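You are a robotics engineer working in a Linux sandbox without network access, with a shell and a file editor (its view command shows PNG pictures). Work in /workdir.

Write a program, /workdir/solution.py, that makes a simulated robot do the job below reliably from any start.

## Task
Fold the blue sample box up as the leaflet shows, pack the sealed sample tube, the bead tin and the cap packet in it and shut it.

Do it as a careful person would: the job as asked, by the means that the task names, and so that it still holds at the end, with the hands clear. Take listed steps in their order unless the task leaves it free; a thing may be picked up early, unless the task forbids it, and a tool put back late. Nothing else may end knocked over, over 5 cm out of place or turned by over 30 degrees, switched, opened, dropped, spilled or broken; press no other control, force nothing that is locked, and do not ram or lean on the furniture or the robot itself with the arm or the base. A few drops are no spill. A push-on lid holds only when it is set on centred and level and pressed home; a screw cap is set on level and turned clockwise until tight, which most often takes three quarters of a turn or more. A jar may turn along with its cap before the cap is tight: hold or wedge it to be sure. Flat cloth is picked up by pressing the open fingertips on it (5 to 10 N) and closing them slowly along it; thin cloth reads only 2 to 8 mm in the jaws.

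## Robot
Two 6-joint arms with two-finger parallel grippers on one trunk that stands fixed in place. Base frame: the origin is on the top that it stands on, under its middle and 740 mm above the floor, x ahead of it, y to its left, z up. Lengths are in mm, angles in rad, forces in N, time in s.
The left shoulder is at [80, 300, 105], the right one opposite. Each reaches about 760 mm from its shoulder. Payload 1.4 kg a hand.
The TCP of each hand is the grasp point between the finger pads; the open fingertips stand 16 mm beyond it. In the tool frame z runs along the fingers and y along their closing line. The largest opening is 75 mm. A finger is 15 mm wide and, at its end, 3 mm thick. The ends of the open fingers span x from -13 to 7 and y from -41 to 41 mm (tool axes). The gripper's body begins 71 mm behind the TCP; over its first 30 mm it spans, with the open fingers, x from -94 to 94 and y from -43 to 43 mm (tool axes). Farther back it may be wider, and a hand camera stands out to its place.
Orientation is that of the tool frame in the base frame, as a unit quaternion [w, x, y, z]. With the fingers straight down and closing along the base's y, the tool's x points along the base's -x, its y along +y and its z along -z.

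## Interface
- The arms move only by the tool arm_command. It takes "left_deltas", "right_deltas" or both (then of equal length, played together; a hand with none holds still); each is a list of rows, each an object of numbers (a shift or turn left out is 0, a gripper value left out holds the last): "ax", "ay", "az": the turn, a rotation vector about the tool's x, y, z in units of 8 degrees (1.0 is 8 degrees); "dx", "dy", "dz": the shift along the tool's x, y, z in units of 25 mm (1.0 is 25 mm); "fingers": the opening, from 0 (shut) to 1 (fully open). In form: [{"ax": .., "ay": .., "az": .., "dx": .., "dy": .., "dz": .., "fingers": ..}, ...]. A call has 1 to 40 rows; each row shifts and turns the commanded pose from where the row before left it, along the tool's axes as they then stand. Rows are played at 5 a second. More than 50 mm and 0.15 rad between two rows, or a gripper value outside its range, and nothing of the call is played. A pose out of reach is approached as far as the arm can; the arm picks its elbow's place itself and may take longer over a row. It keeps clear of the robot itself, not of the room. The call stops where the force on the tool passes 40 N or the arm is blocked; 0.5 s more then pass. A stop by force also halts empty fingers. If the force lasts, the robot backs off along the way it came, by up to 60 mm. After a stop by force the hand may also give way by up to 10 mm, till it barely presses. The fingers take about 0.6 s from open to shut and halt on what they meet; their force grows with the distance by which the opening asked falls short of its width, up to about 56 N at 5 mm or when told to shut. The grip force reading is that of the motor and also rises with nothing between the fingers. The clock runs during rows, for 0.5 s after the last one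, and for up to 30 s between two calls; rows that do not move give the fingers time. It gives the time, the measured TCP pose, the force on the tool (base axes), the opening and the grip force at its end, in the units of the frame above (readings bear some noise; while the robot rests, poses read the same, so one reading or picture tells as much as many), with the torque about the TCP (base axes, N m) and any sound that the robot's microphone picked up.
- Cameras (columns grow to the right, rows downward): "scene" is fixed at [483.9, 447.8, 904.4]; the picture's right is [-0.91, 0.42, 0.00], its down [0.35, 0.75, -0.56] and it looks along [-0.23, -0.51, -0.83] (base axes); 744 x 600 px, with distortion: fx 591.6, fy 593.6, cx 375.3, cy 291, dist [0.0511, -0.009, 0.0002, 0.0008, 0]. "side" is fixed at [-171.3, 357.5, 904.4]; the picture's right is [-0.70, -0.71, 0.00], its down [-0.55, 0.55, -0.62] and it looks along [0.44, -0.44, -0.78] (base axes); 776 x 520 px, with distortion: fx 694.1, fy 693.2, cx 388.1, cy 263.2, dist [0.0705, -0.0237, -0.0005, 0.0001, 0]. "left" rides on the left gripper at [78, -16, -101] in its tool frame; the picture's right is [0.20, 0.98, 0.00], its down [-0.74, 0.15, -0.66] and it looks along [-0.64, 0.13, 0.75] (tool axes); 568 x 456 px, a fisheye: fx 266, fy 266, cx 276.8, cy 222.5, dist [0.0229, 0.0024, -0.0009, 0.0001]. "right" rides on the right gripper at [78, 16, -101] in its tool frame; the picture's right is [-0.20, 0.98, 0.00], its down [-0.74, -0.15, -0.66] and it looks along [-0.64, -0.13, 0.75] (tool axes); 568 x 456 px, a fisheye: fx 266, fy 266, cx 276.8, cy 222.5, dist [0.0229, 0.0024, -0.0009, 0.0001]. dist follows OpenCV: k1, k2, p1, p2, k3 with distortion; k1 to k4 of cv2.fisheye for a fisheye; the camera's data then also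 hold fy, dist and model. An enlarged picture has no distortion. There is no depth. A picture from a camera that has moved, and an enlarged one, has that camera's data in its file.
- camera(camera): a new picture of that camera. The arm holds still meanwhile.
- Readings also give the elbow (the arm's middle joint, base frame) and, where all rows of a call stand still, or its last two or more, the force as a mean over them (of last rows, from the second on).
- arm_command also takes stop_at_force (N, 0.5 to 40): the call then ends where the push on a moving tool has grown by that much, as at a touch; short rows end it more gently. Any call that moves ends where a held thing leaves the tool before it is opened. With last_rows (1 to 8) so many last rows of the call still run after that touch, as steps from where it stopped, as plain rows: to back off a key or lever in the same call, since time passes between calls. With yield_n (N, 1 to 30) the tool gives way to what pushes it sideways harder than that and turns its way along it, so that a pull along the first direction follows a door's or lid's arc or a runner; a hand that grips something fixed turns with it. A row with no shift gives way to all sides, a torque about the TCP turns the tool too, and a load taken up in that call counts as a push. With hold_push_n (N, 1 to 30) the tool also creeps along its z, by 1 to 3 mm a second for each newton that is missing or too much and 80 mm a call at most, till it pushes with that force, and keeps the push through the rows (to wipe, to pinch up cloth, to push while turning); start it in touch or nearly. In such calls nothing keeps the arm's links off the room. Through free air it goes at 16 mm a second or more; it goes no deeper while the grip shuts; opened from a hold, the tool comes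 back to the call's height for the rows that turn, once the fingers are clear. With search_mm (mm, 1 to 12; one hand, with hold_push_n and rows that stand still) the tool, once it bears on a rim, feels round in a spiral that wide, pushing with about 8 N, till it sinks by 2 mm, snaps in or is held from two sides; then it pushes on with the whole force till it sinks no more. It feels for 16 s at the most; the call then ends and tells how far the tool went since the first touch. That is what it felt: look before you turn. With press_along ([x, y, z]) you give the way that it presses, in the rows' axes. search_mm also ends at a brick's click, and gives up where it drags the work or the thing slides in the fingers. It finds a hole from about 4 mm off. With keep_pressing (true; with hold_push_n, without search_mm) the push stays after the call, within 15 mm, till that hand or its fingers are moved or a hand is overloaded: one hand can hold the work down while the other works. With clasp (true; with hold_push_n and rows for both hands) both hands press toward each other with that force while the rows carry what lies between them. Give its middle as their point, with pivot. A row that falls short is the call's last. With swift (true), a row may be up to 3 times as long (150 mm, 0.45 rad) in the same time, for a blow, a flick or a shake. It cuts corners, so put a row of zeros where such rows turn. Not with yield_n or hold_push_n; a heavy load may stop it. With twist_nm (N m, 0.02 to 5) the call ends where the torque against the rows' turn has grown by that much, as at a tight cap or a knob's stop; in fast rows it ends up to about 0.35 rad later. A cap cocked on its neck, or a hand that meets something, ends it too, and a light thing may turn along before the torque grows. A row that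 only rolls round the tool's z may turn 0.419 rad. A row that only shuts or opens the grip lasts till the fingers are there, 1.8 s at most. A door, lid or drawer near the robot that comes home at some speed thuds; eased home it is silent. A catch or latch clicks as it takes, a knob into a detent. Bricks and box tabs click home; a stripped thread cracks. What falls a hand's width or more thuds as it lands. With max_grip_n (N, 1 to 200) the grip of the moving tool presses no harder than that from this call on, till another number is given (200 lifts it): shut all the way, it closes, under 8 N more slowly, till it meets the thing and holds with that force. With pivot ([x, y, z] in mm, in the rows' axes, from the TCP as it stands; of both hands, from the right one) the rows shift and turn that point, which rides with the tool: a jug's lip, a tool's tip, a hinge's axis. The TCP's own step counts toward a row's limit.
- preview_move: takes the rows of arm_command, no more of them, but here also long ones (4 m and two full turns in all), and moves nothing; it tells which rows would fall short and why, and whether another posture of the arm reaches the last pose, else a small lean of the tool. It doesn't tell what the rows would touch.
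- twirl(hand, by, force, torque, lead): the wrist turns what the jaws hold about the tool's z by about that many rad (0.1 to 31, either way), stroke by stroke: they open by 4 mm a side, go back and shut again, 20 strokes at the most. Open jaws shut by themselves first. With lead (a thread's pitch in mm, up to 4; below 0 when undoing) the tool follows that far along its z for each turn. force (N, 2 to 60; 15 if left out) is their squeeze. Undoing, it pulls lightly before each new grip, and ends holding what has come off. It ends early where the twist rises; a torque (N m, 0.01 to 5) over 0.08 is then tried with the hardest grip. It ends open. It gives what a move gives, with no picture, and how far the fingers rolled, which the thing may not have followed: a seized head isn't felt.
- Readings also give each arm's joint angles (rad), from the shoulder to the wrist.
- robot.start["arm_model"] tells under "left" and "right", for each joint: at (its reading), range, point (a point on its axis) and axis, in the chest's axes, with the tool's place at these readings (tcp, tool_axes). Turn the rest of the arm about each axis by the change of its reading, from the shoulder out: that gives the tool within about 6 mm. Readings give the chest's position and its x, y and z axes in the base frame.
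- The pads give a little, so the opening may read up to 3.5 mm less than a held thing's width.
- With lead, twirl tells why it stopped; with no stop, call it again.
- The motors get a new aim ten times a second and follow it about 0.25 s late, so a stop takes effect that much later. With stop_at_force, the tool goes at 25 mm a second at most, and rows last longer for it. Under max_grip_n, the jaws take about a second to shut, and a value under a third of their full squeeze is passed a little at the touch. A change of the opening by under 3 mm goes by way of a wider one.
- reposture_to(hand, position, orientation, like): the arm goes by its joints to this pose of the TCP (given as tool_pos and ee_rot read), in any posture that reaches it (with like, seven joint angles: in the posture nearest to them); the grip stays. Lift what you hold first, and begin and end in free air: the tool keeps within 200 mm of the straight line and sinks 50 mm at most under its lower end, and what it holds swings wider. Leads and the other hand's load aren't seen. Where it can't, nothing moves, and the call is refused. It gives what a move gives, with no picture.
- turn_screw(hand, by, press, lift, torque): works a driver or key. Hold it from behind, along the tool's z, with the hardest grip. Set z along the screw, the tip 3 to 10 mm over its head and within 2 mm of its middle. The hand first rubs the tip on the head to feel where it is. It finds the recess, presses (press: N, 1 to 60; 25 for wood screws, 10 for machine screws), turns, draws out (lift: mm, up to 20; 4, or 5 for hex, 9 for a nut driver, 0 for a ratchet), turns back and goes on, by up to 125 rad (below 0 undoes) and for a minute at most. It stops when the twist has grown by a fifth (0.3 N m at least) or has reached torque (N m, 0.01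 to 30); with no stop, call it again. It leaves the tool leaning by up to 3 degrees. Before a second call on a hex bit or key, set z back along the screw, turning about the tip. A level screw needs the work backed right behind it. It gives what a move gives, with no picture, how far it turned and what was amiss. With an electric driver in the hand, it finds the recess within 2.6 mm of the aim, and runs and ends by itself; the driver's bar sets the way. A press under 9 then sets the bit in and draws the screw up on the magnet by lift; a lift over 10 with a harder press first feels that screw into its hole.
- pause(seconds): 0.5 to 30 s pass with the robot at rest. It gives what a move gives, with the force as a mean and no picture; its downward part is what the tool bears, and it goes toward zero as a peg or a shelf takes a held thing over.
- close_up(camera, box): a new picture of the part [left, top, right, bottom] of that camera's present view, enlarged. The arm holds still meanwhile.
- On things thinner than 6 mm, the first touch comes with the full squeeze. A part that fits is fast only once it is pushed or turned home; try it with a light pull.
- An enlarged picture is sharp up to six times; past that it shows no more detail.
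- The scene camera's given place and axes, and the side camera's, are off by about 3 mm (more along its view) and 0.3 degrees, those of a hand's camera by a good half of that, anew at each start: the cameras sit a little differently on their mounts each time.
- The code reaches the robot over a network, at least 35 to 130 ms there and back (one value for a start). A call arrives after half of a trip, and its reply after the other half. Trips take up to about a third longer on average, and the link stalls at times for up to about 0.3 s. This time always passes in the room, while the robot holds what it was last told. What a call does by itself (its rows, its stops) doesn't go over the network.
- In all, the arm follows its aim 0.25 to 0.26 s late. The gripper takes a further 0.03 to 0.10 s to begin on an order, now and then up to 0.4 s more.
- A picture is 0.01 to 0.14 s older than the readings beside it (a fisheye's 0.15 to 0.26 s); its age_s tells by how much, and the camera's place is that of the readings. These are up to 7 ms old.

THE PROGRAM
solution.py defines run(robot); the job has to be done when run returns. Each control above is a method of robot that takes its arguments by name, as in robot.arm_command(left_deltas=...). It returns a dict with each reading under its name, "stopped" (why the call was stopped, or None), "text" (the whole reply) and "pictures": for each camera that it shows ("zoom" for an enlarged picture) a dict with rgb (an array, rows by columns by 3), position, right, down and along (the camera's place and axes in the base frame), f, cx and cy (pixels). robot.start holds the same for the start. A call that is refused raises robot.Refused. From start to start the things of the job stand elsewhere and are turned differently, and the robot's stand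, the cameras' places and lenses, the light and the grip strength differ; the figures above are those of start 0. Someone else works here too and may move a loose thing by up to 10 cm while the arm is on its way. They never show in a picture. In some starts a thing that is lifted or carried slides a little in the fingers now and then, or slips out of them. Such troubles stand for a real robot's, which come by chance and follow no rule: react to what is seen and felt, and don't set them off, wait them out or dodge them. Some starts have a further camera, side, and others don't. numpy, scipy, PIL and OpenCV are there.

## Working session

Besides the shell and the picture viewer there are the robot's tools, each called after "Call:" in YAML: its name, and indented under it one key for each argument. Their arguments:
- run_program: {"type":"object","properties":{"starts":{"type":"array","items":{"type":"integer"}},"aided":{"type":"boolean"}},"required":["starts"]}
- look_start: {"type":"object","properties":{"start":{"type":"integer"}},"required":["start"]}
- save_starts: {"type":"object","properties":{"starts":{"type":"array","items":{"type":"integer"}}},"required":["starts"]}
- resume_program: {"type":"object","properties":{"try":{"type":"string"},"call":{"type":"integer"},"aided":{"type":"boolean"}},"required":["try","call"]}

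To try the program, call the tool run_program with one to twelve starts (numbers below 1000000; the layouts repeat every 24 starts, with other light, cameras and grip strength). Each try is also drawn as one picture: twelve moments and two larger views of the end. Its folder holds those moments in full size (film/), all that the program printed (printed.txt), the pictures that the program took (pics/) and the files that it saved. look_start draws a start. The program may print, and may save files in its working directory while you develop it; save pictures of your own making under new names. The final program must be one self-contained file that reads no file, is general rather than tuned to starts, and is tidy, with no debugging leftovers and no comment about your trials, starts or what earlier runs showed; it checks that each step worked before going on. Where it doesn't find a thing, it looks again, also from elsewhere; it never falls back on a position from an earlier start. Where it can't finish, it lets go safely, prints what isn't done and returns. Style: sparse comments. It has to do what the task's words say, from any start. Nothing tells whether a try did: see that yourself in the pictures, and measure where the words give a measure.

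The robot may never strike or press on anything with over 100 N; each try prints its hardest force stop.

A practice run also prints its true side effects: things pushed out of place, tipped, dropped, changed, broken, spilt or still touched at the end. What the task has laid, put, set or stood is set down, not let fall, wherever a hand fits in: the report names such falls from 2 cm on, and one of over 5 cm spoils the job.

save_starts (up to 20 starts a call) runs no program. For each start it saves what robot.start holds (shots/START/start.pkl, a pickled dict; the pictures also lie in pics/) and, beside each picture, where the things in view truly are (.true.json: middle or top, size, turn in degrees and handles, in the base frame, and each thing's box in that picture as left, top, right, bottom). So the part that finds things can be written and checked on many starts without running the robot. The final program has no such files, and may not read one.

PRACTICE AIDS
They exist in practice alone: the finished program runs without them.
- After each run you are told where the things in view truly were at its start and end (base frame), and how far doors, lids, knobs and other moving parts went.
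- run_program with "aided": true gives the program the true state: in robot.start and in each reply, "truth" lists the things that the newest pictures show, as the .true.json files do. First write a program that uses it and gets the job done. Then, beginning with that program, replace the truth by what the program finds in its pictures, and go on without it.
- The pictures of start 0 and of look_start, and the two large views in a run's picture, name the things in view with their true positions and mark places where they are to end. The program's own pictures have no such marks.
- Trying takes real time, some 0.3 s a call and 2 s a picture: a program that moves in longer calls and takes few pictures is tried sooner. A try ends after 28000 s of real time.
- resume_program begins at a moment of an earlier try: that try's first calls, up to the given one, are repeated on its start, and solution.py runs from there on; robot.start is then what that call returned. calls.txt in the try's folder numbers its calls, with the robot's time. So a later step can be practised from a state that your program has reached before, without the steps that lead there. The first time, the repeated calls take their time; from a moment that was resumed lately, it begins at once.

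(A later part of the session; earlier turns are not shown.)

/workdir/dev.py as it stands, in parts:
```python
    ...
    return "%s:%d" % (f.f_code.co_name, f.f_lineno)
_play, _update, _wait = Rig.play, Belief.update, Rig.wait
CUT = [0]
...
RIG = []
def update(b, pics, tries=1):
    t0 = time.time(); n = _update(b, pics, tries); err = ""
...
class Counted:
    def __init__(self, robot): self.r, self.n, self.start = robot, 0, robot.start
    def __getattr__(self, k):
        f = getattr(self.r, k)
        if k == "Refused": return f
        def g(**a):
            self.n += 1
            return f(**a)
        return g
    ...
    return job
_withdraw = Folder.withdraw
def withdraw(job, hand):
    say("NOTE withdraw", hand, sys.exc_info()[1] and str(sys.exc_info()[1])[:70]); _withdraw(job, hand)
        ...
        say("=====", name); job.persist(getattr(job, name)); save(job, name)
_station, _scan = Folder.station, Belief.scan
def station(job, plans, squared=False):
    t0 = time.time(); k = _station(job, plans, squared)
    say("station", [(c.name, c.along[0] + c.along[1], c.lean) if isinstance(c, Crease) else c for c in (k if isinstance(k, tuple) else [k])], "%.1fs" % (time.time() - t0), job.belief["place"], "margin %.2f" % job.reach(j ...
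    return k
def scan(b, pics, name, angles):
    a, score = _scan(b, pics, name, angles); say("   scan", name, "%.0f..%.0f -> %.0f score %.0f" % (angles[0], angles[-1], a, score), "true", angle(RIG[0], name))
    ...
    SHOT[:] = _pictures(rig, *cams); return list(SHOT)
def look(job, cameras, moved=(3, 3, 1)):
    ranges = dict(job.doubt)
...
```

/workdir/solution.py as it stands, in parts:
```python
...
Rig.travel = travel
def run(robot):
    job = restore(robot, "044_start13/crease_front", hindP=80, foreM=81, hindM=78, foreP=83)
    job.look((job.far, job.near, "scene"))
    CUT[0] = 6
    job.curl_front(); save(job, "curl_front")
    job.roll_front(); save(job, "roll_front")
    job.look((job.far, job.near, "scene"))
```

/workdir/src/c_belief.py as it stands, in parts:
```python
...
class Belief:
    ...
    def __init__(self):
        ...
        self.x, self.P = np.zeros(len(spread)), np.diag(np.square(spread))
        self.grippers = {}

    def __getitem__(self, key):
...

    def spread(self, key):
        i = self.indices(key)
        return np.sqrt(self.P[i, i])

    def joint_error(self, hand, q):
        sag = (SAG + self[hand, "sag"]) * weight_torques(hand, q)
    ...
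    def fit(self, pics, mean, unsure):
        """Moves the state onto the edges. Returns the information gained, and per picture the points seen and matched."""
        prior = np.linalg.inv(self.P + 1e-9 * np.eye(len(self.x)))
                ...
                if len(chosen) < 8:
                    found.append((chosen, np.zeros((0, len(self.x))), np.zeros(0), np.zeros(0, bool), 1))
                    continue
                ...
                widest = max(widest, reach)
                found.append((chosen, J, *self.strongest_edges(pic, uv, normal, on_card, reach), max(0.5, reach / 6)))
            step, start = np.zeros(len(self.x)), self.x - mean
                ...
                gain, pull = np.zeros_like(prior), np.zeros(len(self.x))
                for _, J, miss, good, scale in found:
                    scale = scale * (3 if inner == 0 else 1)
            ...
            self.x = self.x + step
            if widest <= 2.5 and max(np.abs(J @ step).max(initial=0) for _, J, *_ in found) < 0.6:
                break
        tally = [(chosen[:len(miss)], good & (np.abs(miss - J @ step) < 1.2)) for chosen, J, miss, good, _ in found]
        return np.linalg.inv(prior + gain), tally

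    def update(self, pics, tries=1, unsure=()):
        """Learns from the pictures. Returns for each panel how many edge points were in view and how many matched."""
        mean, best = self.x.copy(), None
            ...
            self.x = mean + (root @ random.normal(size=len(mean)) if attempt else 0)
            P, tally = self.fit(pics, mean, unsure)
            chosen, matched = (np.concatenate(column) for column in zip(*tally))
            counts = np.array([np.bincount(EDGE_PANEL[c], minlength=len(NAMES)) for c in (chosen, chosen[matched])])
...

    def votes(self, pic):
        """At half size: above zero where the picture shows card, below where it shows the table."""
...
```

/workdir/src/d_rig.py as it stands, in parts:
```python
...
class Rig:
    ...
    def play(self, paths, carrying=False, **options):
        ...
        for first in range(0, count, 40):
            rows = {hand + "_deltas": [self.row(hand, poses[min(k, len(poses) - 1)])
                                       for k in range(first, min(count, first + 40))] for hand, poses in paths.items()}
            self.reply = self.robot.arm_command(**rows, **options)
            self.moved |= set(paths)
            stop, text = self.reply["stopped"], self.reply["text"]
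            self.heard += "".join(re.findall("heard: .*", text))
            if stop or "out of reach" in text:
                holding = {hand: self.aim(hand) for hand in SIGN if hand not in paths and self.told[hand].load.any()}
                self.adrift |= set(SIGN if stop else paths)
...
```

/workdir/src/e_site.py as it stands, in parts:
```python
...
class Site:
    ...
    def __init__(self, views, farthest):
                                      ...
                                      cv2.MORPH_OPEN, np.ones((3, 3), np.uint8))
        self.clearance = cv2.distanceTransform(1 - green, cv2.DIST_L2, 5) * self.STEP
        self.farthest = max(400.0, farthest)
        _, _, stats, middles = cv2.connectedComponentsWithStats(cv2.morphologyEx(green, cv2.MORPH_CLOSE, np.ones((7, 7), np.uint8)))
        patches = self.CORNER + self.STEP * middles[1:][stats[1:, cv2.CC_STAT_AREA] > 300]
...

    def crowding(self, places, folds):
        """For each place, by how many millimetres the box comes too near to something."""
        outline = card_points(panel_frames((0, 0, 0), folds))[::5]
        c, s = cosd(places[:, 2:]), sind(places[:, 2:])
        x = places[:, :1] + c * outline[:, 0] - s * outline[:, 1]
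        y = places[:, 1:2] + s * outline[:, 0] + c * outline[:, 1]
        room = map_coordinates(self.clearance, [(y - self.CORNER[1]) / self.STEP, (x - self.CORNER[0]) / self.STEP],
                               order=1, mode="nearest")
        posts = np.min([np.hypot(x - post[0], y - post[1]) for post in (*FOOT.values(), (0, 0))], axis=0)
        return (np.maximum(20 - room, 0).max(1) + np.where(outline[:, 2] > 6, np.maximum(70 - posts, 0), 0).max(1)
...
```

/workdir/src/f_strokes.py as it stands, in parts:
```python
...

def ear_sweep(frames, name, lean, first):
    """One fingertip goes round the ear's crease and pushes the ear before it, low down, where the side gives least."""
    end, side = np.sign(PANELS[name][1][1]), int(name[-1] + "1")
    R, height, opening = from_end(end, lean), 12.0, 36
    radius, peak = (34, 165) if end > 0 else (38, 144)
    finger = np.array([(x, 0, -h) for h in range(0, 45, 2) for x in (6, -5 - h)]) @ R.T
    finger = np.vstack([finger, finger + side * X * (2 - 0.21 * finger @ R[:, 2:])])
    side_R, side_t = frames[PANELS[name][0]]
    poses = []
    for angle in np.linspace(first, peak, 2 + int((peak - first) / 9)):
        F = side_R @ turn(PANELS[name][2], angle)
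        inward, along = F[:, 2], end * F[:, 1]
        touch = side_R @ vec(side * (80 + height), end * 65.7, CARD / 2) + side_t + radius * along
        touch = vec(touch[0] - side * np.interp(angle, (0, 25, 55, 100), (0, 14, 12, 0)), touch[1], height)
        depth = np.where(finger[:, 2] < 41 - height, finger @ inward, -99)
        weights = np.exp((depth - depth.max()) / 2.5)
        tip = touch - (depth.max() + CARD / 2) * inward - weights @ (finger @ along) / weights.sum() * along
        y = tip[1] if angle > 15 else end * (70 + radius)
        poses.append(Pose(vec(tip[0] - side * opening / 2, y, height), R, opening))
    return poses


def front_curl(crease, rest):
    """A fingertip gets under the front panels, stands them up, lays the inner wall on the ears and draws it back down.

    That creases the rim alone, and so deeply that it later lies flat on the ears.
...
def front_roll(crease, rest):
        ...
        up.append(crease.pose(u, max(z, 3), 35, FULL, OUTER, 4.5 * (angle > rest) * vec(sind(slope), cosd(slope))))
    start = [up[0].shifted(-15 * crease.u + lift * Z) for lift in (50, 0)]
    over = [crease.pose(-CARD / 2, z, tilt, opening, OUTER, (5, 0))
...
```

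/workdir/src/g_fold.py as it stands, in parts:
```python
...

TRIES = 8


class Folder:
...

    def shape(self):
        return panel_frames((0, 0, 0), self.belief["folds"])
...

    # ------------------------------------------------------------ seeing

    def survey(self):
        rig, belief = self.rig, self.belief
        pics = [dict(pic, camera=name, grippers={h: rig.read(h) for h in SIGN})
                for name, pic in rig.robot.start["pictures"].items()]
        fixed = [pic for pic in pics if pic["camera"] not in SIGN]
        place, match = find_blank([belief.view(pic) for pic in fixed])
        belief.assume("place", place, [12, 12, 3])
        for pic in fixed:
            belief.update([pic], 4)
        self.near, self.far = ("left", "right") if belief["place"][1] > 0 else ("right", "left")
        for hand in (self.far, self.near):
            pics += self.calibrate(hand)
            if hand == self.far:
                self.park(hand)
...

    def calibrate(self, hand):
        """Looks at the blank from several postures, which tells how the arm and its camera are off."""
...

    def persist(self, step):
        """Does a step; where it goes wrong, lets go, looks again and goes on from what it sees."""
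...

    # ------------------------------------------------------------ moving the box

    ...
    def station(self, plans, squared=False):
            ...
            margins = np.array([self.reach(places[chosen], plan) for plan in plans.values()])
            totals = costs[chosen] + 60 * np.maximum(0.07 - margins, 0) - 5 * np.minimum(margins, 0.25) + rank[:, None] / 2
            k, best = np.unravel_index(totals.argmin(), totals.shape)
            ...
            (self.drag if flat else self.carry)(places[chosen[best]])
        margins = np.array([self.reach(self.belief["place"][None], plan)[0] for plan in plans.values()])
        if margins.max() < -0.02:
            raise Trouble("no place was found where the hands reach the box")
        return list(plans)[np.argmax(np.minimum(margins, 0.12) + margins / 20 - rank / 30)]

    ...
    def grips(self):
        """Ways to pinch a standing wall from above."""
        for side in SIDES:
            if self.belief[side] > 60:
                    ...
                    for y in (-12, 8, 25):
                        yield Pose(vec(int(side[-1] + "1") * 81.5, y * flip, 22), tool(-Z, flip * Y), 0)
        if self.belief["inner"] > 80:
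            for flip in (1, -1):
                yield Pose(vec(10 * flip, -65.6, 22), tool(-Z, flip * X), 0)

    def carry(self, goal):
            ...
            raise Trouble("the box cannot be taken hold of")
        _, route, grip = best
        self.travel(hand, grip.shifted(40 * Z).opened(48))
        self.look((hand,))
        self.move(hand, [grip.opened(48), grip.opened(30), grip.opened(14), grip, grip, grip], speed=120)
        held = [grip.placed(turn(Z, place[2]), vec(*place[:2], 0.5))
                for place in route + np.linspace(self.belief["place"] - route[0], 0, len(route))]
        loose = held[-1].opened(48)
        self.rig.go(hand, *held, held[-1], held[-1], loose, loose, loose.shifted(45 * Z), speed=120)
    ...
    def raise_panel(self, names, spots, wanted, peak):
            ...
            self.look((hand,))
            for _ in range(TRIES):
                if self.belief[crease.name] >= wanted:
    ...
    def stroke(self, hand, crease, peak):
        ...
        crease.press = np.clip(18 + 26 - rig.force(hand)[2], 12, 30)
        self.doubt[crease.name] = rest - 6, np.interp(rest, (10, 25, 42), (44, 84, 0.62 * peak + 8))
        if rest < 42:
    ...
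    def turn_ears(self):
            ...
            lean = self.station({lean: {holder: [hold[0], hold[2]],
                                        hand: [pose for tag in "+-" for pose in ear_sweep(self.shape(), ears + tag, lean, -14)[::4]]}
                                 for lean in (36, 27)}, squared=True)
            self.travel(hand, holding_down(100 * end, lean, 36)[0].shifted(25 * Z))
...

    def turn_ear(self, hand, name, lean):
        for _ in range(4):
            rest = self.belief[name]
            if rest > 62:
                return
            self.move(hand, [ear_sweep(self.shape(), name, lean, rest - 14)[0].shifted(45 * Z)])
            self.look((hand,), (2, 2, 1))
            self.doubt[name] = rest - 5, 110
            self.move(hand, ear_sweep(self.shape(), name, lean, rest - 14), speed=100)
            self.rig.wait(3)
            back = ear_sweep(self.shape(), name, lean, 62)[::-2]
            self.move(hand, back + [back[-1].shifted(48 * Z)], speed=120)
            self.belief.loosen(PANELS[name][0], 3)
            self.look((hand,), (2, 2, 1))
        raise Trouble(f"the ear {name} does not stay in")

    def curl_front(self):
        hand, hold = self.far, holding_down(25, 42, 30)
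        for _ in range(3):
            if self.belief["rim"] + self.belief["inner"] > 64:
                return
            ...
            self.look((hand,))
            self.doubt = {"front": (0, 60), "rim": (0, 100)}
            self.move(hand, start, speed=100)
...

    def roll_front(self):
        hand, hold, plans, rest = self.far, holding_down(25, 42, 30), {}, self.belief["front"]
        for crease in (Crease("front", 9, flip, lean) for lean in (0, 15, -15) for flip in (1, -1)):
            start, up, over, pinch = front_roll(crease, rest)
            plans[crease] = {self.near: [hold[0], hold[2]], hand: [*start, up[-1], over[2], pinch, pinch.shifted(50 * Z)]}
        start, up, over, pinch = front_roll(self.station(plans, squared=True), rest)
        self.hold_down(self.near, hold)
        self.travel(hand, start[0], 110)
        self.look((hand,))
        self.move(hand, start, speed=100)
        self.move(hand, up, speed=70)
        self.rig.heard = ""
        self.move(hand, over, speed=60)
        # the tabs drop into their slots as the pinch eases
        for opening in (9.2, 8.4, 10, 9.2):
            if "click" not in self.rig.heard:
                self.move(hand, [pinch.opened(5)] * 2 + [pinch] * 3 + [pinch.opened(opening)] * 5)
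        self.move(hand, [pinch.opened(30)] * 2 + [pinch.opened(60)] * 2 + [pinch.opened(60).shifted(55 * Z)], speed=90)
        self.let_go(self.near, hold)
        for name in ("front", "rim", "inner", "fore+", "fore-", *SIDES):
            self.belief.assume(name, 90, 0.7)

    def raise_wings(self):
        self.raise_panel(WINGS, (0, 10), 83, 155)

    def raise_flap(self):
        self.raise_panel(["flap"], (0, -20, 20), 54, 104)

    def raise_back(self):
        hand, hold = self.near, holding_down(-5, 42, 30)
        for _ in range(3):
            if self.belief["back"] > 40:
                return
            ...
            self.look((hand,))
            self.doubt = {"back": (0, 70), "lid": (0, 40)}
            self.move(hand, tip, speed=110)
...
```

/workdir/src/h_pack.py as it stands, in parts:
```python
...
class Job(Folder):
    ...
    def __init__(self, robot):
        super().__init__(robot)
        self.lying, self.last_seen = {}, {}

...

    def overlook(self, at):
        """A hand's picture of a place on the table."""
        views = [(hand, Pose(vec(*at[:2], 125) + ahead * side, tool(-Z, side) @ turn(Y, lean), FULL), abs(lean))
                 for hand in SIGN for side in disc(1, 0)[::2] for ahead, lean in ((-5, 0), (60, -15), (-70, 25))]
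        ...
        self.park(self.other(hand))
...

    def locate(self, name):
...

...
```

```bash
cd /workdir && python3 - <<'E'
from ed import *
sub('src/c_belief.py','''        """Learns from the pictures. Returns for each panel how many edge points were in view and how many matched."""''','''        """Learns from the pictures, leaving out what unsure hinges carry. Returns the share of edge points that matched."""''')
swap('src/c_belief.py','            chosen, matched = (np.concatenate','    def votes','''            if best is None or matched.sum() > best[0].sum():
                best = matched, self.x, P
            if matched.sum() > 0.7 * len(matched) > 40:
                break
        matched, x, P = best
        trusted = matched.sum() > max(25, 0.35 * len(matched))
        self.x, self.P = (x, (P + P.T) / 2) if trusted else (mean, self.P)
        return matched.mean() if trusted else 0.0

''')
sub('src/c_belief.py','P, tally = self.fit(','P, matched = self.fit(')
sub('src/c_belief.py','''        tally = [(chosen[:len(miss)], good & (np.abs(miss - J @ step) < 1.2)) for chosen, J, miss, good, _ in found]
        return np.linalg.inv(prior + gain), tally''','''        return np.linalg.inv(prior + gain), np.concatenate([good & (np.abs(miss - J @ step) < 1.2) for J, miss, good, _ in found])''')
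sub('src/c_belief.py','found.append((chosen, np.zeros','found.append((np.zeros')
sub('src/c_belief.py','found.append((chosen, J,','found.append((J,')
sub('src/c_belief.py','for _, J, miss, good, scale in found','for J, miss, good, scale in found')
sub('src/c_belief.py','for _, J, *_ in found','for J, *_ in found')
sub('src/c_belief.py','Returns the information gained, and per picture the points seen and matched.','Returns its covariance, and which of the points in view matched.')
sub('src/c_belief.py','        self.grippers = {}\n','')
sub('src/c_belief.py','''    def spread(self, key):
        i = self.indices(key)
        return np.sqrt(self.P[i, i])

''','')
# ---- rig
sub('src/d_rig.py','''            rows = {hand + "_deltas"''','''            before = dict(self.told)
            rows = {hand + "_deltas"''')
sub('src/d_rig.py','''            self.reply = self.robot.arm_command(**rows, **options)
''','''            try:
                self.reply = self.robot.arm_command(**rows, **options)
            except self.robot.Refused as refusal:
                self.told = before
                raise Trouble(str(refusal)) from None
''')
# ---- site
sub('src/e_site.py','''    def crowding(self, places, folds):
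        """For each place, by how many millimetres the box comes too near to something."""
        outline = card_points(panel_frames((0, 0, 0), folds))[::5]
        c, s = cosd(places[:, 2:]), sind(places[:, 2:])
        x = places[:, :1] + c * outline[:, 0] - s * outline[:, 1]
        y = places[:, 1:2] + s * outline[:, 0] + c * outline[:, 1]
        room = map_coordinates(self.clearance, [(y - self.CORNER[1]) / self.STEP, (x - self.CORNER[0]) / self.STEP],
                               order=1, mode="nearest")
''','''    def laid_out(self, places, points):
        """Where points of the box's frame come to lie for each of its places, and how far from anything green."""
        c, s = cosd(places[:, 2:]), sind(places[:, 2:])
        x = places[:, :1] + c * points[:, 0] - s * points[:, 1]
        y = places[:, 1:2] + s * points[:, 0] + c * points[:, 1]
        cell = [(y - self.CORNER[1]) / self.STEP, (x - self.CORNER[0]) / self.STEP]
        return x, y, map_coordinates(self.clearance, cell, order=1, mode="nearest")

    def trespass(self, places, poses):
        """For each place, by how many millimetres the low parts of the hands come too near to anything green."""
        points = np.vstack([gripper_points(pose)[::7] for pose in poses])
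        return np.maximum(16 - self.laid_out(places, points[points[:, 2] < 38])[2], 0).max(1, initial=0)

    def crowding(self, places, folds):
        """For each place, by how many millimetres the box comes too near to something."""
        outline = card_points(panel_frames((0, 0, 0), folds))[::5]
        x, y, room = self.laid_out(places, outline)
''')
sub('src/e_site.py','self.clearance = cv2.distanceTransform(1 - green, cv2.DIST_L2, 5) * self.STEP','''green = cv2.morphologyEx(green, cv2.MORPH_CLOSE, np.ones((11, 11), np.uint8))
        self.clearance = self.STEP * (cv2.distanceTransform(1 - green, cv2.DIST_L2, 5) - cv2.distanceTransform(green, cv2.DIST_L2, 5))''')
sub('src/e_site.py','cv2.connectedComponentsWithStats(cv2.morphologyEx(green, cv2.MORPH_CLOSE, np.ones((7, 7), np.uint8)))','cv2.connectedComponentsWithStats(green)')
# ---- strokes
swap('src/f_strokes.py','def ear_sweep','def front_curl','''def ear_sweep(frames, name, lean, first):
    """One fingertip goes round the ear's crease and pushes the ear before it, low down, where the side gives least."""
    end, side = np.sign(PANELS[name][1][1]), int(name[-1] + "1")
    radius, peak = (36, 165) if end > 0 else (41, 146)
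    height, opening = 12.0, 36
    finger = np.array([(x, y, -h) for h in range(0, 45, 2) for x in (6, -5 - h) for y in (0, 2 + 0.21 * h)])
    side_R, side_t = frames[PANELS[name][0]]
    poses = []
    for angle in np.linspace(first, peak, 2 + int((peak - first) / 9)):
        roll = turn(Y, side * np.interp(angle, (40, 100), (14, 0)))
        R, outward = roll @ from_end(end, lean), side * roll[:, 0]
        points = finger * (1, np.sign(R[:, 1] @ outward), 1) @ R.T
        F = side_R @ turn(PANELS[name][2], angle)
        inward, along = F[:, 2], end * F[:, 1]
        touch = side_R @ vec(side * (80 + height), end * 65.7, CARD / 2) + side_t + radius * along
        touch = vec(touch[0] - side * np.interp(angle, (0, 25, 55, 100), (0, 11, 9, 0)), touch[1], height)
        depth = np.where(points[:, 2] < 41 - height, points @ inward, -99)
        weights = np.exp((depth - depth.max()) / 2.5)
        tip = touch - (depth.max() + CARD / 2) * inward - weights @ (points @ along) / weights.sum() * along
        tip = vec(tip[0], tip[1] if angle > 15 else end * (68 + radius), height)
        poses.append(Pose(tip - outward * opening / 2, R, opening))
    return poses


''')
sub('src/f_strokes.py','''    start = [up[0].shifted(-15 * crease.u + lift * Z) for lift in (50, 0)]''','''    start = [up[0].shifted(-32 * crease.u + lift * Z) for lift in (50, 0)]''')
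# ---- folding
swap('src/g_fold.py','    def __init__(self, robot):','    def shape','''    def __init__(self, robot):
        self.rig = Rig(robot)
        self.belief = self.rig.belief
        self.near, self.far, self.site = "right", "left", None
        self.doubt, self.lying, self.locked = {}, {}, False

''')
sub('src/g_fold.py','''    # ------------------------------------------------------------ seeing
''','''    def room(self, pose, apart=None):
        """How far the hand stays from the card and from the things that have been seen."""
        points, frames = gripper_points(pose), self.belief.frames()
        solids = [(SLABS[n], *frames[n]) for n in HINGES] + [(THINGS[n].body, *self.lying[n]) for n in self.lying if n != apart]
        return min(solid.distance((points - t) @ R).min() for solid, R, t in solids)

    # ------------------------------------------------------------ seeing
''')
swap('src/g_fold.py','    def survey','    def calibrate','''    def survey(self):
        rig, belief = self.rig, self.belief
        pics = [rig.picture(camera) for camera in rig.cameras]
        belief.assume("place", find_box(list(map(belief.view, pics)), belief["folds"], vec(200, 0), 330, range(-180, 180, 3)), [12, 12, 3])
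        if not max([belief.update([pic], 4) for pic in pics]):
            raise Trouble("the blank is not to be seen")
        self.near, self.far = ("left", "right") if belief["place"][1] > 0 else ("right", "left")
        pics += [rig.picture(hand) for hand in SIGN] + self.calibrate(self.far)
        self.park(self.far)
        pics += self.calibrate(self.near) + [rig.picture(camera) for camera in rig.cameras]
        self.site = Site(list(map(belief.view, pics)), rig.box_corners()[:, 0].max())

''')
swap('src/g_fold.py','    def look(','    def withdraw','''    def overlook(self, at):
        """Brings a hand's camera over a place on the table, and returns which."""
        views = [(hand, Pose(vec(*at[:2], 125) + ahead * side, tool(-Z, side) @ turn(Y, lean), FULL), abs(lean))
                 for hand in SIGN for side in disc(1, 0)[::2] for ahead, lean in ((-5, 0), (60, -15), (-70, 25))]
        hand, pose, _ = max(views, key=lambda v: min(self.rig.ease(v[0], v[1].p, v[1].R), 0.3) + min(self.room(v[1]), 25) / 50
                            - v[2] / 200 - np.linalg.norm(v[1].R - self.rig.aim(v[0]).R) / 50)
        self.park(self.other(hand))
        self.rig.travel(hand, pose)
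        return hand

    def find_again(self, pics, moved):
        """Fits the box's place to the pictures, searching ever more widely."""
        belief, fits = self.belief, []
        x, P = belief.x.copy(), belief.P.copy()
        for stage, (spread, tries) in enumerate(((moved, 2), ((12, 12, 4), 6), ((8, 8, 3), 6))):
            belief.x, belief.P = x.copy(), P.copy()
            if stage == 2:
                pics += [self.rig.picture(camera) for camera in self.rig.cameras]
                views = [belief.view(pic) for pic in pics[-len(self.rig.cameras):]]
                belief.assume("place", find_box(views, belief["folds"], belief["place"], 140, belief["place"][2] + np.arange(-48, 49, 3)), 0)
            belief.loosen("place", spread)
            if share := belief.update(pics, tries, self.doubt):
                bare = belief.bare(pics, self.doubt)
                fits.append((share - 2 * bare, belief.x, belief.P))
                if bare < 0.12 and share > 0.45:
                    return True
        _, belief.x, belief.P = max(fits, key=lambda fit: fit[0], default=(0, x, P))
        return bool(fits)

    def look(self, cameras, moved=(3, 3, 1)):
        """Finds the box again, and the angles of the panels that are in doubt."""
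        belief, pics = self.belief, self.rig.pictures(*cameras)
        for name, span in self.doubt.items():
            belief.assume(name, span[1], 0.01)
        x, P, before = belief.x.copy(), belief.P.copy(), belief["place"].copy()
        found = self.find_again(pics, moved)
        if self.doubt:
            angles = dict(zip(self.doubt, belief.scan(pics, self.doubt)))
            x[belief.at["place"]] = belief["place"]
            belief.x, belief.P = x, P
            for name, angle in angles.items():
                belief.assume(name, angle, 1.5)
            doubt, self.doubt = self.doubt, {}
            if not (found := self.find_again(pics, moved)):
                self.doubt = doubt
        if not found:
            raise Trouble("the box is not to be seen")
        if np.linalg.norm((belief["place"] - before) * (1, 1, 2)) > 25 + 4 * moved[0]:
            raise Trouble("the box has been moved")

''')
swap('src/g_fold.py','    def persist','    # ------------------------------------------------------------ moving the box','''    def stand_clear(self):
        for hand in SIGN:
            self.withdraw(hand)
        for hand in (self.far, self.near, self.far):
            with suppress(Trouble):
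                self.park(hand)

    def persist(self, step):
        """Does a step; where it goes wrong, lets go, looks again and goes on from what it sees."""
        for attempt in range(ATTEMPTS):
            try:
                if attempt:
                    self.stand_clear()
                if attempt and self.site:
                    self.look((self.overlook(self.belief["place"]), "scene", "side"), (10, 10, 4))
                return step()
            except Trouble:
                if attempt == ATTEMPTS - 1:
                    raise

''')
sub('src/g_fold.py','TRIES = 8\n','ATTEMPTS = 6\nSTROKES = 8\n'); sub('src/g_fold.py','range(TRIES)','range(STROKES)')
sub('src/g_fold.py','''            totals = costs[chosen] + 60''','''            trespass = np.array([self.site.trespass(places[chosen], sum(map(list, plan.values()), [])) for plan in plans.values()])
            totals = costs[chosen] + trespass / 3 + 60''')
sub('src/g_fold.py','''        margins = np.array([self.reach(self.belief["place"][None], plan)[0] for plan in plans.values()])
''','''        here = self.belief["place"][None]
        margins = np.array([self.reach(here, plan)[0] for plan in plans.values()])
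        trespass = np.array([self.site.trespass(here, sum(map(list, plan.values()), []))[0] for plan in plans.values()])
''')
sub('src/g_fold.py','+ margins / 20 - rank / 30)','+ margins / 20 - rank / 30 - trespass / 200)')
sub('src/g_fold.py','self.doubt[crease.name] = rest - 6, np.interp(rest, (10, 25, 42), (44, 84, 0.62 * peak + 8))','''likely = min(np.interp(rest, (0, 14, 25, 42), (16, 38, 55, 84)), 0.55 * peak)
        self.doubt[crease.name] = rest - 6, likely, 48 if rest < 12 else 89''')
swap('src/g_fold.py','    def turn_ear(','    def curl_front','''    def turn_ear(self, hand, name, lean):
        for _ in range(4):
            rest = self.belief[name]
            if rest > 62:
                return
            self.move(hand, [ear_sweep(self.shape(), name, lean, rest - 18)[0].shifted(45 * Z)])
            self.look((hand,), (2, 2, 1))
            turned = 92 if name.startswith("hind") else 83
            self.doubt[name] = min(rest, 0) - 10, turned, 100
            self.move(hand, ear_sweep(self.shape(), name, lean, rest - 18), speed=100)
            self.rig.wait(3)
            back = ear_sweep(self.shape(), name, lean, 66)[::-2]
            self.move(hand, back + [back[-1].shifted(48 * Z)], speed=120)
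            self.look((hand,), (2, 2, 1))
            if self.belief[name] > 62:
                self.belief.assume(name, turned, 2)
        raise Trouble(f"the ear {name} does not stay in")

''')
sub('src/g_fold.py','ear_sweep(self.shape(), ears + tag, lean, -14)[::4]','ear_sweep(self.shape(), ears + tag, lean, -20)[::4]')
sub('src/g_fold.py','for lean in (36, 27)}','for lean in (42, 36, 27)}')
sub('src/g_fold.py','''            if self.belief["rim"] + self.belief["inner"] > 64:''','''            if self.belief["rim"] + min(self.belief["front"], 26) > 77:''')
sub('src/g_fold.py','self.doubt = {"front": (0, 60), "rim": (0, 100)}','self.doubt = {"front": (0, 17, 60), "rim": (0, 70, 94)}')
swap('src/g_fold.py','    def roll_front','    def raise_wings','''    def roll_front(self):
        hand, hold = self.far, holding_down(25, 42, 30)
        for attempt in range(3):
            plans, rest = {}, self.belief["front"] if self.belief["front"] > 30 else min(self.belief["front"], 17)
            for crease in (Crease("front", 9, flip, lean) for lean in (0, 15, -15) for flip in (1, -1)):
                start, up, over, pinch = front_roll(crease, rest)
                plans[crease] = {self.near: [hold[0], hold[2]], hand: [*start, up[-1], over[2], pinch, pinch.shifted(50 * Z)]}
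            start, up, over, pinch = front_roll(self.station(plans, squared=True), rest)
            self.hold_down(self.near, hold)
            self.travel(hand, start[0], 110)
            self.look((hand,))
            self.doubt = {"front": (5, 60, 89), "inner": (0, 50, 96)}
            self.move(hand, start, speed=100)
            self.move(hand, up, speed=70)
            self.rig.heard = ""
            self.move(hand, over, speed=60)
            # the tabs drop into their slots as the pinch eases
            for opening in (9.2, 8.4, 10, 9.2):
                if "click" not in self.rig.heard:
                    self.move(hand, [pinch.opened(5)] * 2 + [pinch] * 3 + [pinch.opened(opening)] * 5)
            self.move(hand, [pinch.opened(30)] * 2 + [pinch.opened(60)] * 2 + [pinch.opened(60).shifted(55 * Z)], speed=90)
            self.let_go(self.near, hold)
            if "click" in self.rig.heard:
                self.doubt = {}
                for name, angle in dict.fromkeys(("front", "fore+", "fore-", *SIDES), 89.3).items() | {("rim", 84), ("inner", 95)}:
                    self.belief.assume(name, angle, 0.7)
                return
            self.look((hand, self.near, "scene", "side"))
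        raise Trouble("the tabs do not click into their slots")

''')
sub('src/g_fold.py','self.doubt = {"back": (0, 70), "lid": (0, 40)}','self.doubt = {"back": (0, 42, 66), "lid": (0, 24, 42)}')
sub('src/g_fold.py','if self.belief["back"] > 40:','if self.belief["back"] > 34:')
sub('src/g_fold.py','self.doubt, self.lying, self.locked = {}, {}, False','self.doubt, self.lying = {}, {}')
sub('src/g_fold.py','''        _, route, grip = best
        self.travel(hand, grip.shifted(40 * Z).opened(48))
        self.look((hand,))
        self.move(hand, [grip.opened(48), grip.opened(30), grip.opened(14), grip, grip, grip], speed=120)''','''        _, route, grip = best
        wide = 30 if self.lying else 48
        self.travel(hand, grip.shifted(40 * Z).opened(wide))
        self.look((hand,))
        self.move(hand, [grip.opened(wide), grip.opened(26), grip.opened(14), grip, grip, grip], speed=120)''')
sub('src/g_fold.py','loose = held[-1].opened(48)','loose = held[-1].opened(wide)')
sub('src/g_fold.py','''        """Ways to pinch a standing wall from above."""
''','''        """Ways to pinch a standing wall from above, higher up once there may be things inside."""
        height = 29 if self.lying else 22
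''')
sub('src/g_fold.py','y * flip, 22)','y * flip, height)'); sub('src/g_fold.py','-65.6, 22)','-65.6, height)')
# ---- packing
swap('src/h_pack.py','    def overlook','    def locate','')
swap('src/h_pack.py','    def room(','    def berth','')
sub('src/h_pack.py','self.lying, self.last_seen = {}, {}','self.last_seen = {}')
sub('src/h_pack.py','pic = self.overlook(at)','pic = self.rig.picture(self.overlook(at))')
sub('src/h_pack.py','''        with suppress(Slip):
            self.check_hold(hand, grip)
            rig.go(hand, shut.shifted(20 * Z), speed=60, carrying=True)
            self.set_down(hand, name, grip, berth)
''','''        body = (THINGS[name].body.corners - grip.p) @ grip.R
        try:
            self.check_hold(hand, grip)
            rig.go(hand, shut.shifted(20 * Z), speed=60, carrying=True)
            self.set_down(hand, name, grip, berth, body)
        except Slip:
            pass
        except Trouble:
            rig.travel(hand, shut.shifted(50 * Z), 64, body)
            rig.go(hand, shut, speed=60)
            self.last_seen[name] = at
''')
sub('src/h_pack.py','def set_down(self, hand, name, grip, berth):','def set_down(self, hand, name, grip, berth, body):')
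sub('src/h_pack.py','64, (THINGS[name].body.corners - grip.p) @ grip.R)','64, body)')
swap('src/h_pack.py','    def pack(self)',None,'''    def shutting_station(self):
        angles, plans = (self.belief["back"], self.belief["lid"]), {}
        for creases in product(*[[Crease(name, 0, flip, lean) for lean in (0, 20, -20) for flip in (1, -1)] for name in ("back", "front")]):
            pairs = [pair for _, stroke in lid_strokes(*creases, *angles)[:4] for pair in (stroke[0], stroke[-1])]
            plans[creases] = dict(zip((self.near, self.far), zip(*pairs)))
        return lid_strokes(*self.station(plans, squared=True), *angles)

    def pack(self):
        if not self.lying:
            self.shutting_station()
        for name in THINGS:
            self.pack_one(name)

    def shut(self):
        hands = self.near, self.far
        for _ in range(4):
            if self.belief["back"] + self.belief["lid"] > 173:
                return
            strokes = self.shutting_station()
            for hand, pose in zip(hands, strokes[0][1][0]):
                self.travel(hand, pose, 90)
            self.look(hands)
            self.doubt = {"back": (36, 88, 90), "lid": (20, 92, 92)}
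            self.belief.assume("flap", 65, 8)
            for speed, pairs in strokes:
                self.rig.together({hand: self.rig.on_box(*poses) for hand, poses in zip(hands, zip(*pairs))}, speed)
            self.rig.wait(2)
            self.look((*hands, "scene", "side"))
        raise Trouble("the lid does not stay shut")
''')
open('src/z_run.py','w').write('''

def run(robot):
    job = Job(robot)
    steps = {"finding the blank": job.survey, "raising the sides": job.raise_sides, "turning the ears in": job.turn_ears,
             "bending the rim": job.curl_front, "locking the front wall": job.roll_front, "raising the wings": job.raise_wings,
             "raising the flap": job.raise_flap, "raising the back wall": job.raise_back, "packing": job.pack,
             "shutting the lid": job.shut}
    for done, step in enumerate(steps.values()):
        try:
            job.persist(step)
        except Trouble as trouble:
            print(f"Stopped because {trouble}. Not done: {', '.join(list(steps)[done:])}.")
            break
    job.stand_clear()
''')
# ---- dev
swap('dev.py','def update(b','Rig.play, Belief','''def update(b, pics, tries=1, unsure=()):
    t0 = time.time(); n = _update(b, pics, tries, unsure); err = ""
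    if RIG:
        for h in HINGES:
            e = b[h] - angle(RIG[0], h)
            if abs(e) > 4 and h not in unsure: err += " !%s %.0f(%.0f)" % (h, b[h], b[h] - e)
        for t in RIG[0].reply.get("truth") or []:
            if t["name"] == "blue sample box" and np.linalg.norm(b["place"][:2] - t["centre"][:2]) > 9: err += " !!place %s" % t["centre"][:2]
    say("   seen", ",".join(p["camera"][:2] for p in pics), "%.2f bare %.2f" % (n, b.bare(pics, unsure)), b["place"], err)
    return n
''')
swap('dev.py','def scan(b','Folder.station,','''def scan(b, pics, spans):
    a = _scan(b, pics, spans); say("   scan", *["%s %.0f..%.0f -> %.0f true %.0f" % (n, s[0], s[2], v, angle(RIG[0], n)) for (n, s), v in zip(spans.items(), a)])
    return a
''')
swap('dev.py','_withdraw =','_station, _scan','''ALL = ["survey", "raise_sides", "turn_ears", "curl_front", "roll_front", "raise_wings", "raise_flap", "raise_back", "pack", "shut"]
LIMIT = [3]
def steps(job, *names):
    for name in names:
        say("=====", name); fails = []
        def step():
            try: return getattr(job, name)()
            except Trouble as e:
                say("TROUBLE", name, str(e)[:150]); fails.append(e)
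                if len(fails) >= LIMIT[0]: raise RuntimeError("giving up")
                raise
        job.persist(step); save(job, name)
''')
sub('dev.py','(c.name, c.along[0] + c.along[1], c.lean)','(c.name, int(c.along[0] + c.along[1]), c.lean)')
E
cat > exp/f1.py <<'E'
def run(robot):
    job = begin(robot)
    try: steps(job, *ALL)
    except RuntimeError: return
    job.stand_clear()
    job.rig.pictures("scene")
    say("END", truth(job.rig, True))
E
./build.sh exp/f1.py && python3 -m pyflakes solution.py 2>/dev/null | head; grep -n "find_blank\|silhouette" solution.py
```

```text
(no output)
```

Call:
run_program:
  starts: [9,1,14]
  aided: true

```text
start 9: the program ran to its end; ended at 885 s after 466 calls; force stops 3, the hardest at 40 N; side effects: none; picture: runs/068_start9/film.png
truly, at the start (base frame, mm): blue sample box middle [269.0, -196.0, 2.0], turned -176.0 degrees; sealed sample tube middle [282.0, 241.0, 21.0], turned -37.0 degrees; blue sample box inside top [269.0, -197.0, 3.0], turned -176.0 degrees; bead tin middle [191.0, 189.0, 18.0], turned -37.0 degrees; cap packet middle [258.0, 139.0, 18.0], turned -33.0 degrees; blue sample box left back ear middle [377.0, -279.0, 2.0], turned to 0.0 degrees (shut 90.0, open 0.0); blue sample box left lid wing middle [374.0, -368.0, 2.0], turned to 0.0 degrees (shut 90.0, open 0.0); blue sample box left side middle [372.0, -189.0, 2.0], turned to 0.0 degrees (shut 90.0, open 0.0); blue sample box back wall middle [275.0, -286.0, 2.0], turned to -0.0 degrees (shut 90.0, open 0.0); blue sample box lid middle [281.0, -372.0, 2.0], turned to 0.0 degrees (shut 90.0, open 0.0); sample board middle [251.0, 200.0, 7.0], turned -37.0 degrees; blue sample box lid flap middle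 [286.0, -452.0, 2.0], turned to 0.0 degrees (shut 90.0, open 0.0); blue sample box left front ear middle [365.0, -96.0, 2.0], turned to -0.0 degrees (shut 90.0, open 0.0); blue sample box right lid wing middle [188.0, -380.0, 2.0], turned to 0.0 degrees (shut 90.0, open 0.0); blue sample box right back ear middle [172.0, -292.0, 2.0], turned to 0.0 degrees (shut 90.0, open 0.0); blue sample box front wall middle [263.0, -105.0, 2.0], turned to -0.0 degrees (shut 90.0, open 0.0)
truly, at the end (base frame, mm): blue sample box middle [299.0, -110.0, 2.0], turned 178.0 degrees; sealed sample tube middle [282.0, 241.0, 21.0], turned -37.0 degrees; blue sample box inside top [299.0, -112.0, 3.0], turned 178.0 degrees; bead tin middle [191.0, 189.0, 18.0], turned -37.0 degrees; cap packet middle [258.0, 139.0, 18.0], turned -33.0 degrees; sample board middle [251.0, 200.0, 7.0], turned -37.0 degrees; blue sample box lid flap middle [293.0, -246.0, 165.0], turned to 57.0 degrees (shut 90.0, open 0.0); blue sample box lid middle [294.0, -233.0, 91.0], turned to 24.0 degrees (shut 90.0, open 0.0); blue sample box left lid wing middle [372.0, -222.0, 100.0], turned to 88.4 degrees (shut 90.0, open 0.0); blue sample box right lid wing middle [216.0, -216.0, 100.0], turned to 85.5 degrees (shut 90.0, open 0.0); green wiping cloth middle [242.0, -618.0, 19.0], its own corners [[267.0, -687.0, 1.0], [330.0, -607.0, 19.0], [292.0, -580.0, 19.0], [179.0, -700.0, 1.0]], 28% lying open; blue sample box back wall middle [296.0, -195.0, 17.0], turned to 44.6 degrees (shut 90.0, open 0.0); blue sample box wall top middle [302.0, -44.0, 45.0], turned to 80.3 degrees (shut 90.0, open 0.0); blue sample box front wall middle [302.0, -41.0, 23.0], turned to 89.4 degrees (shut 90.0, open 0.0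); blue sample box inner wall middle [302.0, -48.0, 24.0], turned to 98.6 degrees (shut 90.0, open 0.0); blue sample box left back ear middle [354.0, -177.0, 24.0], turned to 91.8 degrees (shut 90.0, open 0.0)
truly, parts that move: blue sample box left back ear turns from 90 (shut) to 0 (open) degrees: 0 at the start, -15.5 to 160.1 on the way, 91.8 at the end; blue sample box left lid wing turns from 90 (shut) to 0 (open) degrees: 0 at the start, 0 to 153.4 on the way, 88.4 at the end; blue sample box left side turns from 90 (shut) to 0 (open) degrees: 0 at the start, 0 to 141.7 on the way, 88.5 at the end; blue sample box back wall turns from 90 (shut) to 0 (open) degrees: -0 at the start, -0.4 to 91.1 on the way, 44.6 at the end; blue sample box lid turns from 90 (shut) to 0 (open) degrees: 0 at the start, -0.2 to 24.9 on the way, 24 at the end; blue sample box lid flap turns from 90 (shut) to 0 (open) degrees: 0 at the start, 0 to 103.8 on the way, 57 at the end; blue sample box left front ear turns from 90 (shut) to 0 (open) degrees: -0 at the start, -15.5 to 145.1 on the way, 89.5 at the end; blue sample box right lid wing turns from 90 (shut) to 0 (open) degrees: 0 at the start, 0 to 145.6 on the way, 85.5 at the end

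start 1: the program ran to its end; ended at 799 s after 382 calls; force stops 1, the hardest at 40 N; side effects: none; picture: runs/068_start1/film.png
truly, at the start (base frame, mm): blue sample box middle [244.0, 209.0, 2.0], turned 14.0 degrees; sealed sample tube middle [257.0, -151.0, 21.0], turned -170.0 degrees; blue sample box inside top [244.0, 210.0, 3.0], turned 14.0 degrees; bead tin middle [281.0, -49.0, 18.0], turned -170.0 degrees; cap packet middle [199.0, -65.0, 18.0], turned -166.0 degrees; blue sample box right back ear middle [322.0, 322.0, 2.0], turned to 0.0 degrees (shut 90.0, open 0.0); blue sample box right side middle [344.0, 234.0, 2.0], turned to 0.0 degrees (shut 90.0, open 0.0); blue sample box right lid wing middle [290.0, 405.0, 2.0], turned to 0.0 degrees (shut 90.0, open 0.0); blue sample box right front ear middle [367.0, 144.0, 2.0], turned to -0.0 degrees (shut 90.0, open 0.0); blue sample box back wall middle [222.0, 297.0, 2.0], turned to -0.0 degrees (shut 90.0, open 0.0); blue sample box lid middle [201.0, 380.0, 2.0], turned to 0.0 degrees (shut 90.0, open 0.0); blue sample box front wall middle [267.0, 121.0, 2.0], turned to -0.0 degrees (shut 90.0, open 0.0); blue sample box wall top middle [273.0, 97.0, 2.0], turned to -0.0 degrees (shut 90.0, open 0.0); box leaflet middle [577.0, 93.0, 133.0], turned -88.0 degrees; sample board middle [248.0, -101.0, 7.0], turned -170.0 degrees; blue sample box inner wall middle [279.0, 73.0, 2.0], turned to 0.0 degrees (shut 90.0, open 0.0)
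truly, at the end (base frame, mm): blue sample box middle [316.0, 151.0, 2.0], turned 7.0 degrees; sealed sample tube middle [318.0, 178.0, 16.0], turned 7.0 degrees; blue sample box inside top [316.0, 153.0, 3.0], turned 7.0 degrees; yellow wiping cloth middle [341.0, 565.0, 16.0], its own corners [[251.0, 546.0, 12.0], [274.0, 480.0, 1.0], [385.0, 482.0, 2.0], [369.0, 664.0, 1.0]], 36% lying open; short silver tube middle [297.0, -630.0, 63.0], turned -90.0 degrees; short black tube middle [355.0, -630.0, 63.0], turned -90.0 degrees; short black tube middle [239.0, -630.0, 63.0], turned -90.0 degrees; blue sample box back wall middle [308.0, 221.0, 23.0], turned to 87.2 degrees (shut 90.0, open 0.0); blue sample box right back ear middle [366.0, 224.0, 23.0], turned to 89.3 degrees (shut 90.0, open 0.0); short black tube middle [413.0, -630.0, 63.0], turned -90.0 degrees; blue sample box left back ear middle [252.0, 210.0, 23.0], turned to 89.3 degrees (shut 90.0, open 0.0); green wiping cloth middle [108.0, 568.0, 19.0], its own corners [[83.0, 637.0, 1.0], [20.0, 557.0, 19.0], [58.0, 530.0, 19.0], [171.0, 650.0, 1.0]], 28% lying open; short black tube middle [471.0, -630.0, 63.0], turned -90.0 degrees; blue sample box lid middle [316.0, 158.0, 42.0], turned to 95.2 degrees (shut 90.0, open 0.0); blue sample box right lid wing middle [393.0, 165.0, 26.0], turned to 87.5 degrees (shut 90.0, open 0.0); blue sample box right side middle [397.0, 161.0, 23.0], turned to 89.6 degrees (shut 90.0, open 0.0)
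truly, parts that move: blue sample box right back ear turns from 90 (shut) to 0 (open) degrees: 0 at the start, -22.9 to 156.7 on the way, 89.3 at the end; blue sample box right side turns from 90 (shut) to 0 (open) degrees: 0 at the start, 0 to 144.4 on the way, 89.6 at the end; blue sample box right lid wing turns from 90 (shut) to 0 (open) degrees: 0 at the start, 0 to 145.8 on the way, 87.5 at the end; blue sample box right front ear turns from 90 (shut) to 0 (open) degrees: -0 at the start, -23 to 136.5 on the way, 89.5 at the end; blue sample box back wall turns from 90 (shut) to 0 (open) degrees: -0 at the start, -0.3 to 90.6 on the way, 87.2 at the end; blue sample box lid turns from 90 (shut) to 0 (open) degrees: 0 at the start, -0.1 to 95.2 on the way, 95.2 at the end; blue sample box front wall turns from 90 (shut) to 0 (open) degrees: -0 at the start, -0.2 to 95.8 on the way, 89.3 at the end; blue sample box wall top turns from 90 (shut) to 0 (open) degrees: -0 at the start, -0 to 109.1 on the way, 83.6 at the end

start 14: the program ran to its end; ended at 781 s after 394 calls; force stops 3, the hardest at 45 N; side effects: none; picture: runs/068_start14/film.png
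truly, at the start (base frame, mm): blue sample box middle [201.0, -184.0, 2.0], turned -2.0 degrees; sealed sample tube middle [368.0, 276.0, 21.0], turned -70.0 degrees; blue sample box inside top [201.0, -182.0, 3.0], turned -2.0 degrees; bead tin middle [263.0, 282.0, 18.0], turned -70.0 degrees; cap packet middle [292.0, 203.0, 18.0], turned -66.0 degrees; sample board middle [320.0, 258.0, 7.0], turned -70.0 degrees; blue sample box right front ear middle [300.0, -281.0, 2.0], turned to -0.0 degrees (shut 90.0, open 0.0); blue sample box right side middle [304.0, -188.0, 2.0], turned to 0.0 degrees (shut 90.0, open 0.0); blue sample box wall top middle [197.0, -299.0, 2.0], turned to -0.0 degrees (shut 90.0, open 0.0); blue sample box front wall middle [198.0, -274.0, 2.0], turned to -0.0 degrees (shut 90.0, open 0.0); blue sample box inner wall middle [196.0, -324.0, 2.0], turned to 0.0 degrees (shut 90.0, open 0.0); blue sample box right back ear middle [308.0, -98.0, 2.0], turned to 0.0 degrees (shut 90.0, open 0.0); blue sample box back wall middle [205.0, -93.0, 2.0], turned to -0.0 degrees (shut 90.0, open 0.0); green wiping cloth middle [292.0, -568.0, 19.0], its own corners [[317.0, -637.0, 1.0], [380.0, -557.0, 19.0], [342.0, -530.0, 19.0], [229.0, -650.0, 1.0]], 28% lying open; blue sample box lid flap middle [212.0, 73.0, 2.0], turned to 0.0 degrees (shut 90.0, open 0.0); blue sample box right lid wing middle [302.0, -9.0, 2.0], turned to 0.0 degrees (shut 90.0, open 0.0)
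truly, at the end (base frame, mm): blue sample box middle [330.0, -138.0, 2.0], turned -170.0 degrees; sealed sample tube middle [368.0, 276.0, 21.0], turned -70.0 degrees; blue sample box inside top [331.0, -139.0, 3.0], turned -170.0 degrees; bead tin middle [263.0, 282.0, 18.0], turned -70.0 degrees; cap packet middle [292.0, 203.0, 18.0], turned -66.0 degrees; blue sample box right lid wing middle [270.0, -329.0, 9.0], turned to 26.2 degrees (shut 90.0, open 0.0); blue sample box lid middle [360.0, -311.0, 2.0], turned to 0.1 degrees (shut 90.0, open 0.0); blue sample box lid flap middle [373.0, -391.0, 2.0], turned to 1.0 degrees (shut 90.0, open 0.0); blue sample box right back ear middle [285.0, -213.0, 23.0], turned to 87.5 degrees (shut 90.0, open 0.0); blue sample box back wall middle [345.0, -227.0, 2.0], turned to -0.1 degrees (shut 90.0, open 0.0); blue sample box left lid wing middle [437.0, -301.0, 18.0], turned to 86.4 degrees (shut 90.0, open 0.0); blue sample box left back ear middle [398.0, -192.0, 23.0], turned to 91.9 degrees (shut 90.0, open 0.0); blue sample box right side middle [250.0, -151.0, 23.0], turned to 89.0 degrees (shut 90.0, open 0.0); green wiping cloth middle [292.0, -568.0, 19.0], its own corners [[317.0, -637.0, 1.0], [380.0, -557.0, 19.0], [342.0, -530.0, 19.0], [229.0, -650.0, 1.0]], 28% lying open; sample board middle [320.0, 258.0, 7.0], turned -70.0 degrees; blue sample box left side middle [411.0, -124.0, 23.0], turned to 89.0 degrees (shut 90.0, open 0.0)
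truly, parts that move: blue sample box right front ear turns from 90 (shut) to 0 (open) degrees: -0 at the start, -19.9 to 146.2 on the way, 89.5 at the end; blue sample box right side turns from 90 (shut) to 0 (open) degrees: 0 at the start, 0 to 143.2 on the way, 89 at the end; blue sample box wall top turns from 90 (shut) to 0 (open) degrees: -0 at the start, -0.1 to 123.4 on the way, 82.9 at the end; blue sample box front wall turns from 90 (shut) to 0 (open) degrees: -0 at the start, -0.2 to 96.8 on the way, 89.4 at the end; blue sample box inner wall turns from 90 (shut) to 0 (open) degrees: 0 at the start, 0 to 98.9 on the way, 96.1 at the end; blue sample box right back ear turns from 90 (shut) to 0 (open) degrees: 0 at the start, -19.9 to 158 on the way, 87.5 at the end; blue sample box back wall turns from 90 (shut) to 0 (open) degrees: -0 at the start, -0.6 to 0.3 on the way, -0.1 at the end; blue sample box lid flap turns from 90 (shut) to 0 (open) degrees: 0 at the start, 0 to 1 on the way, 1 at the end
```

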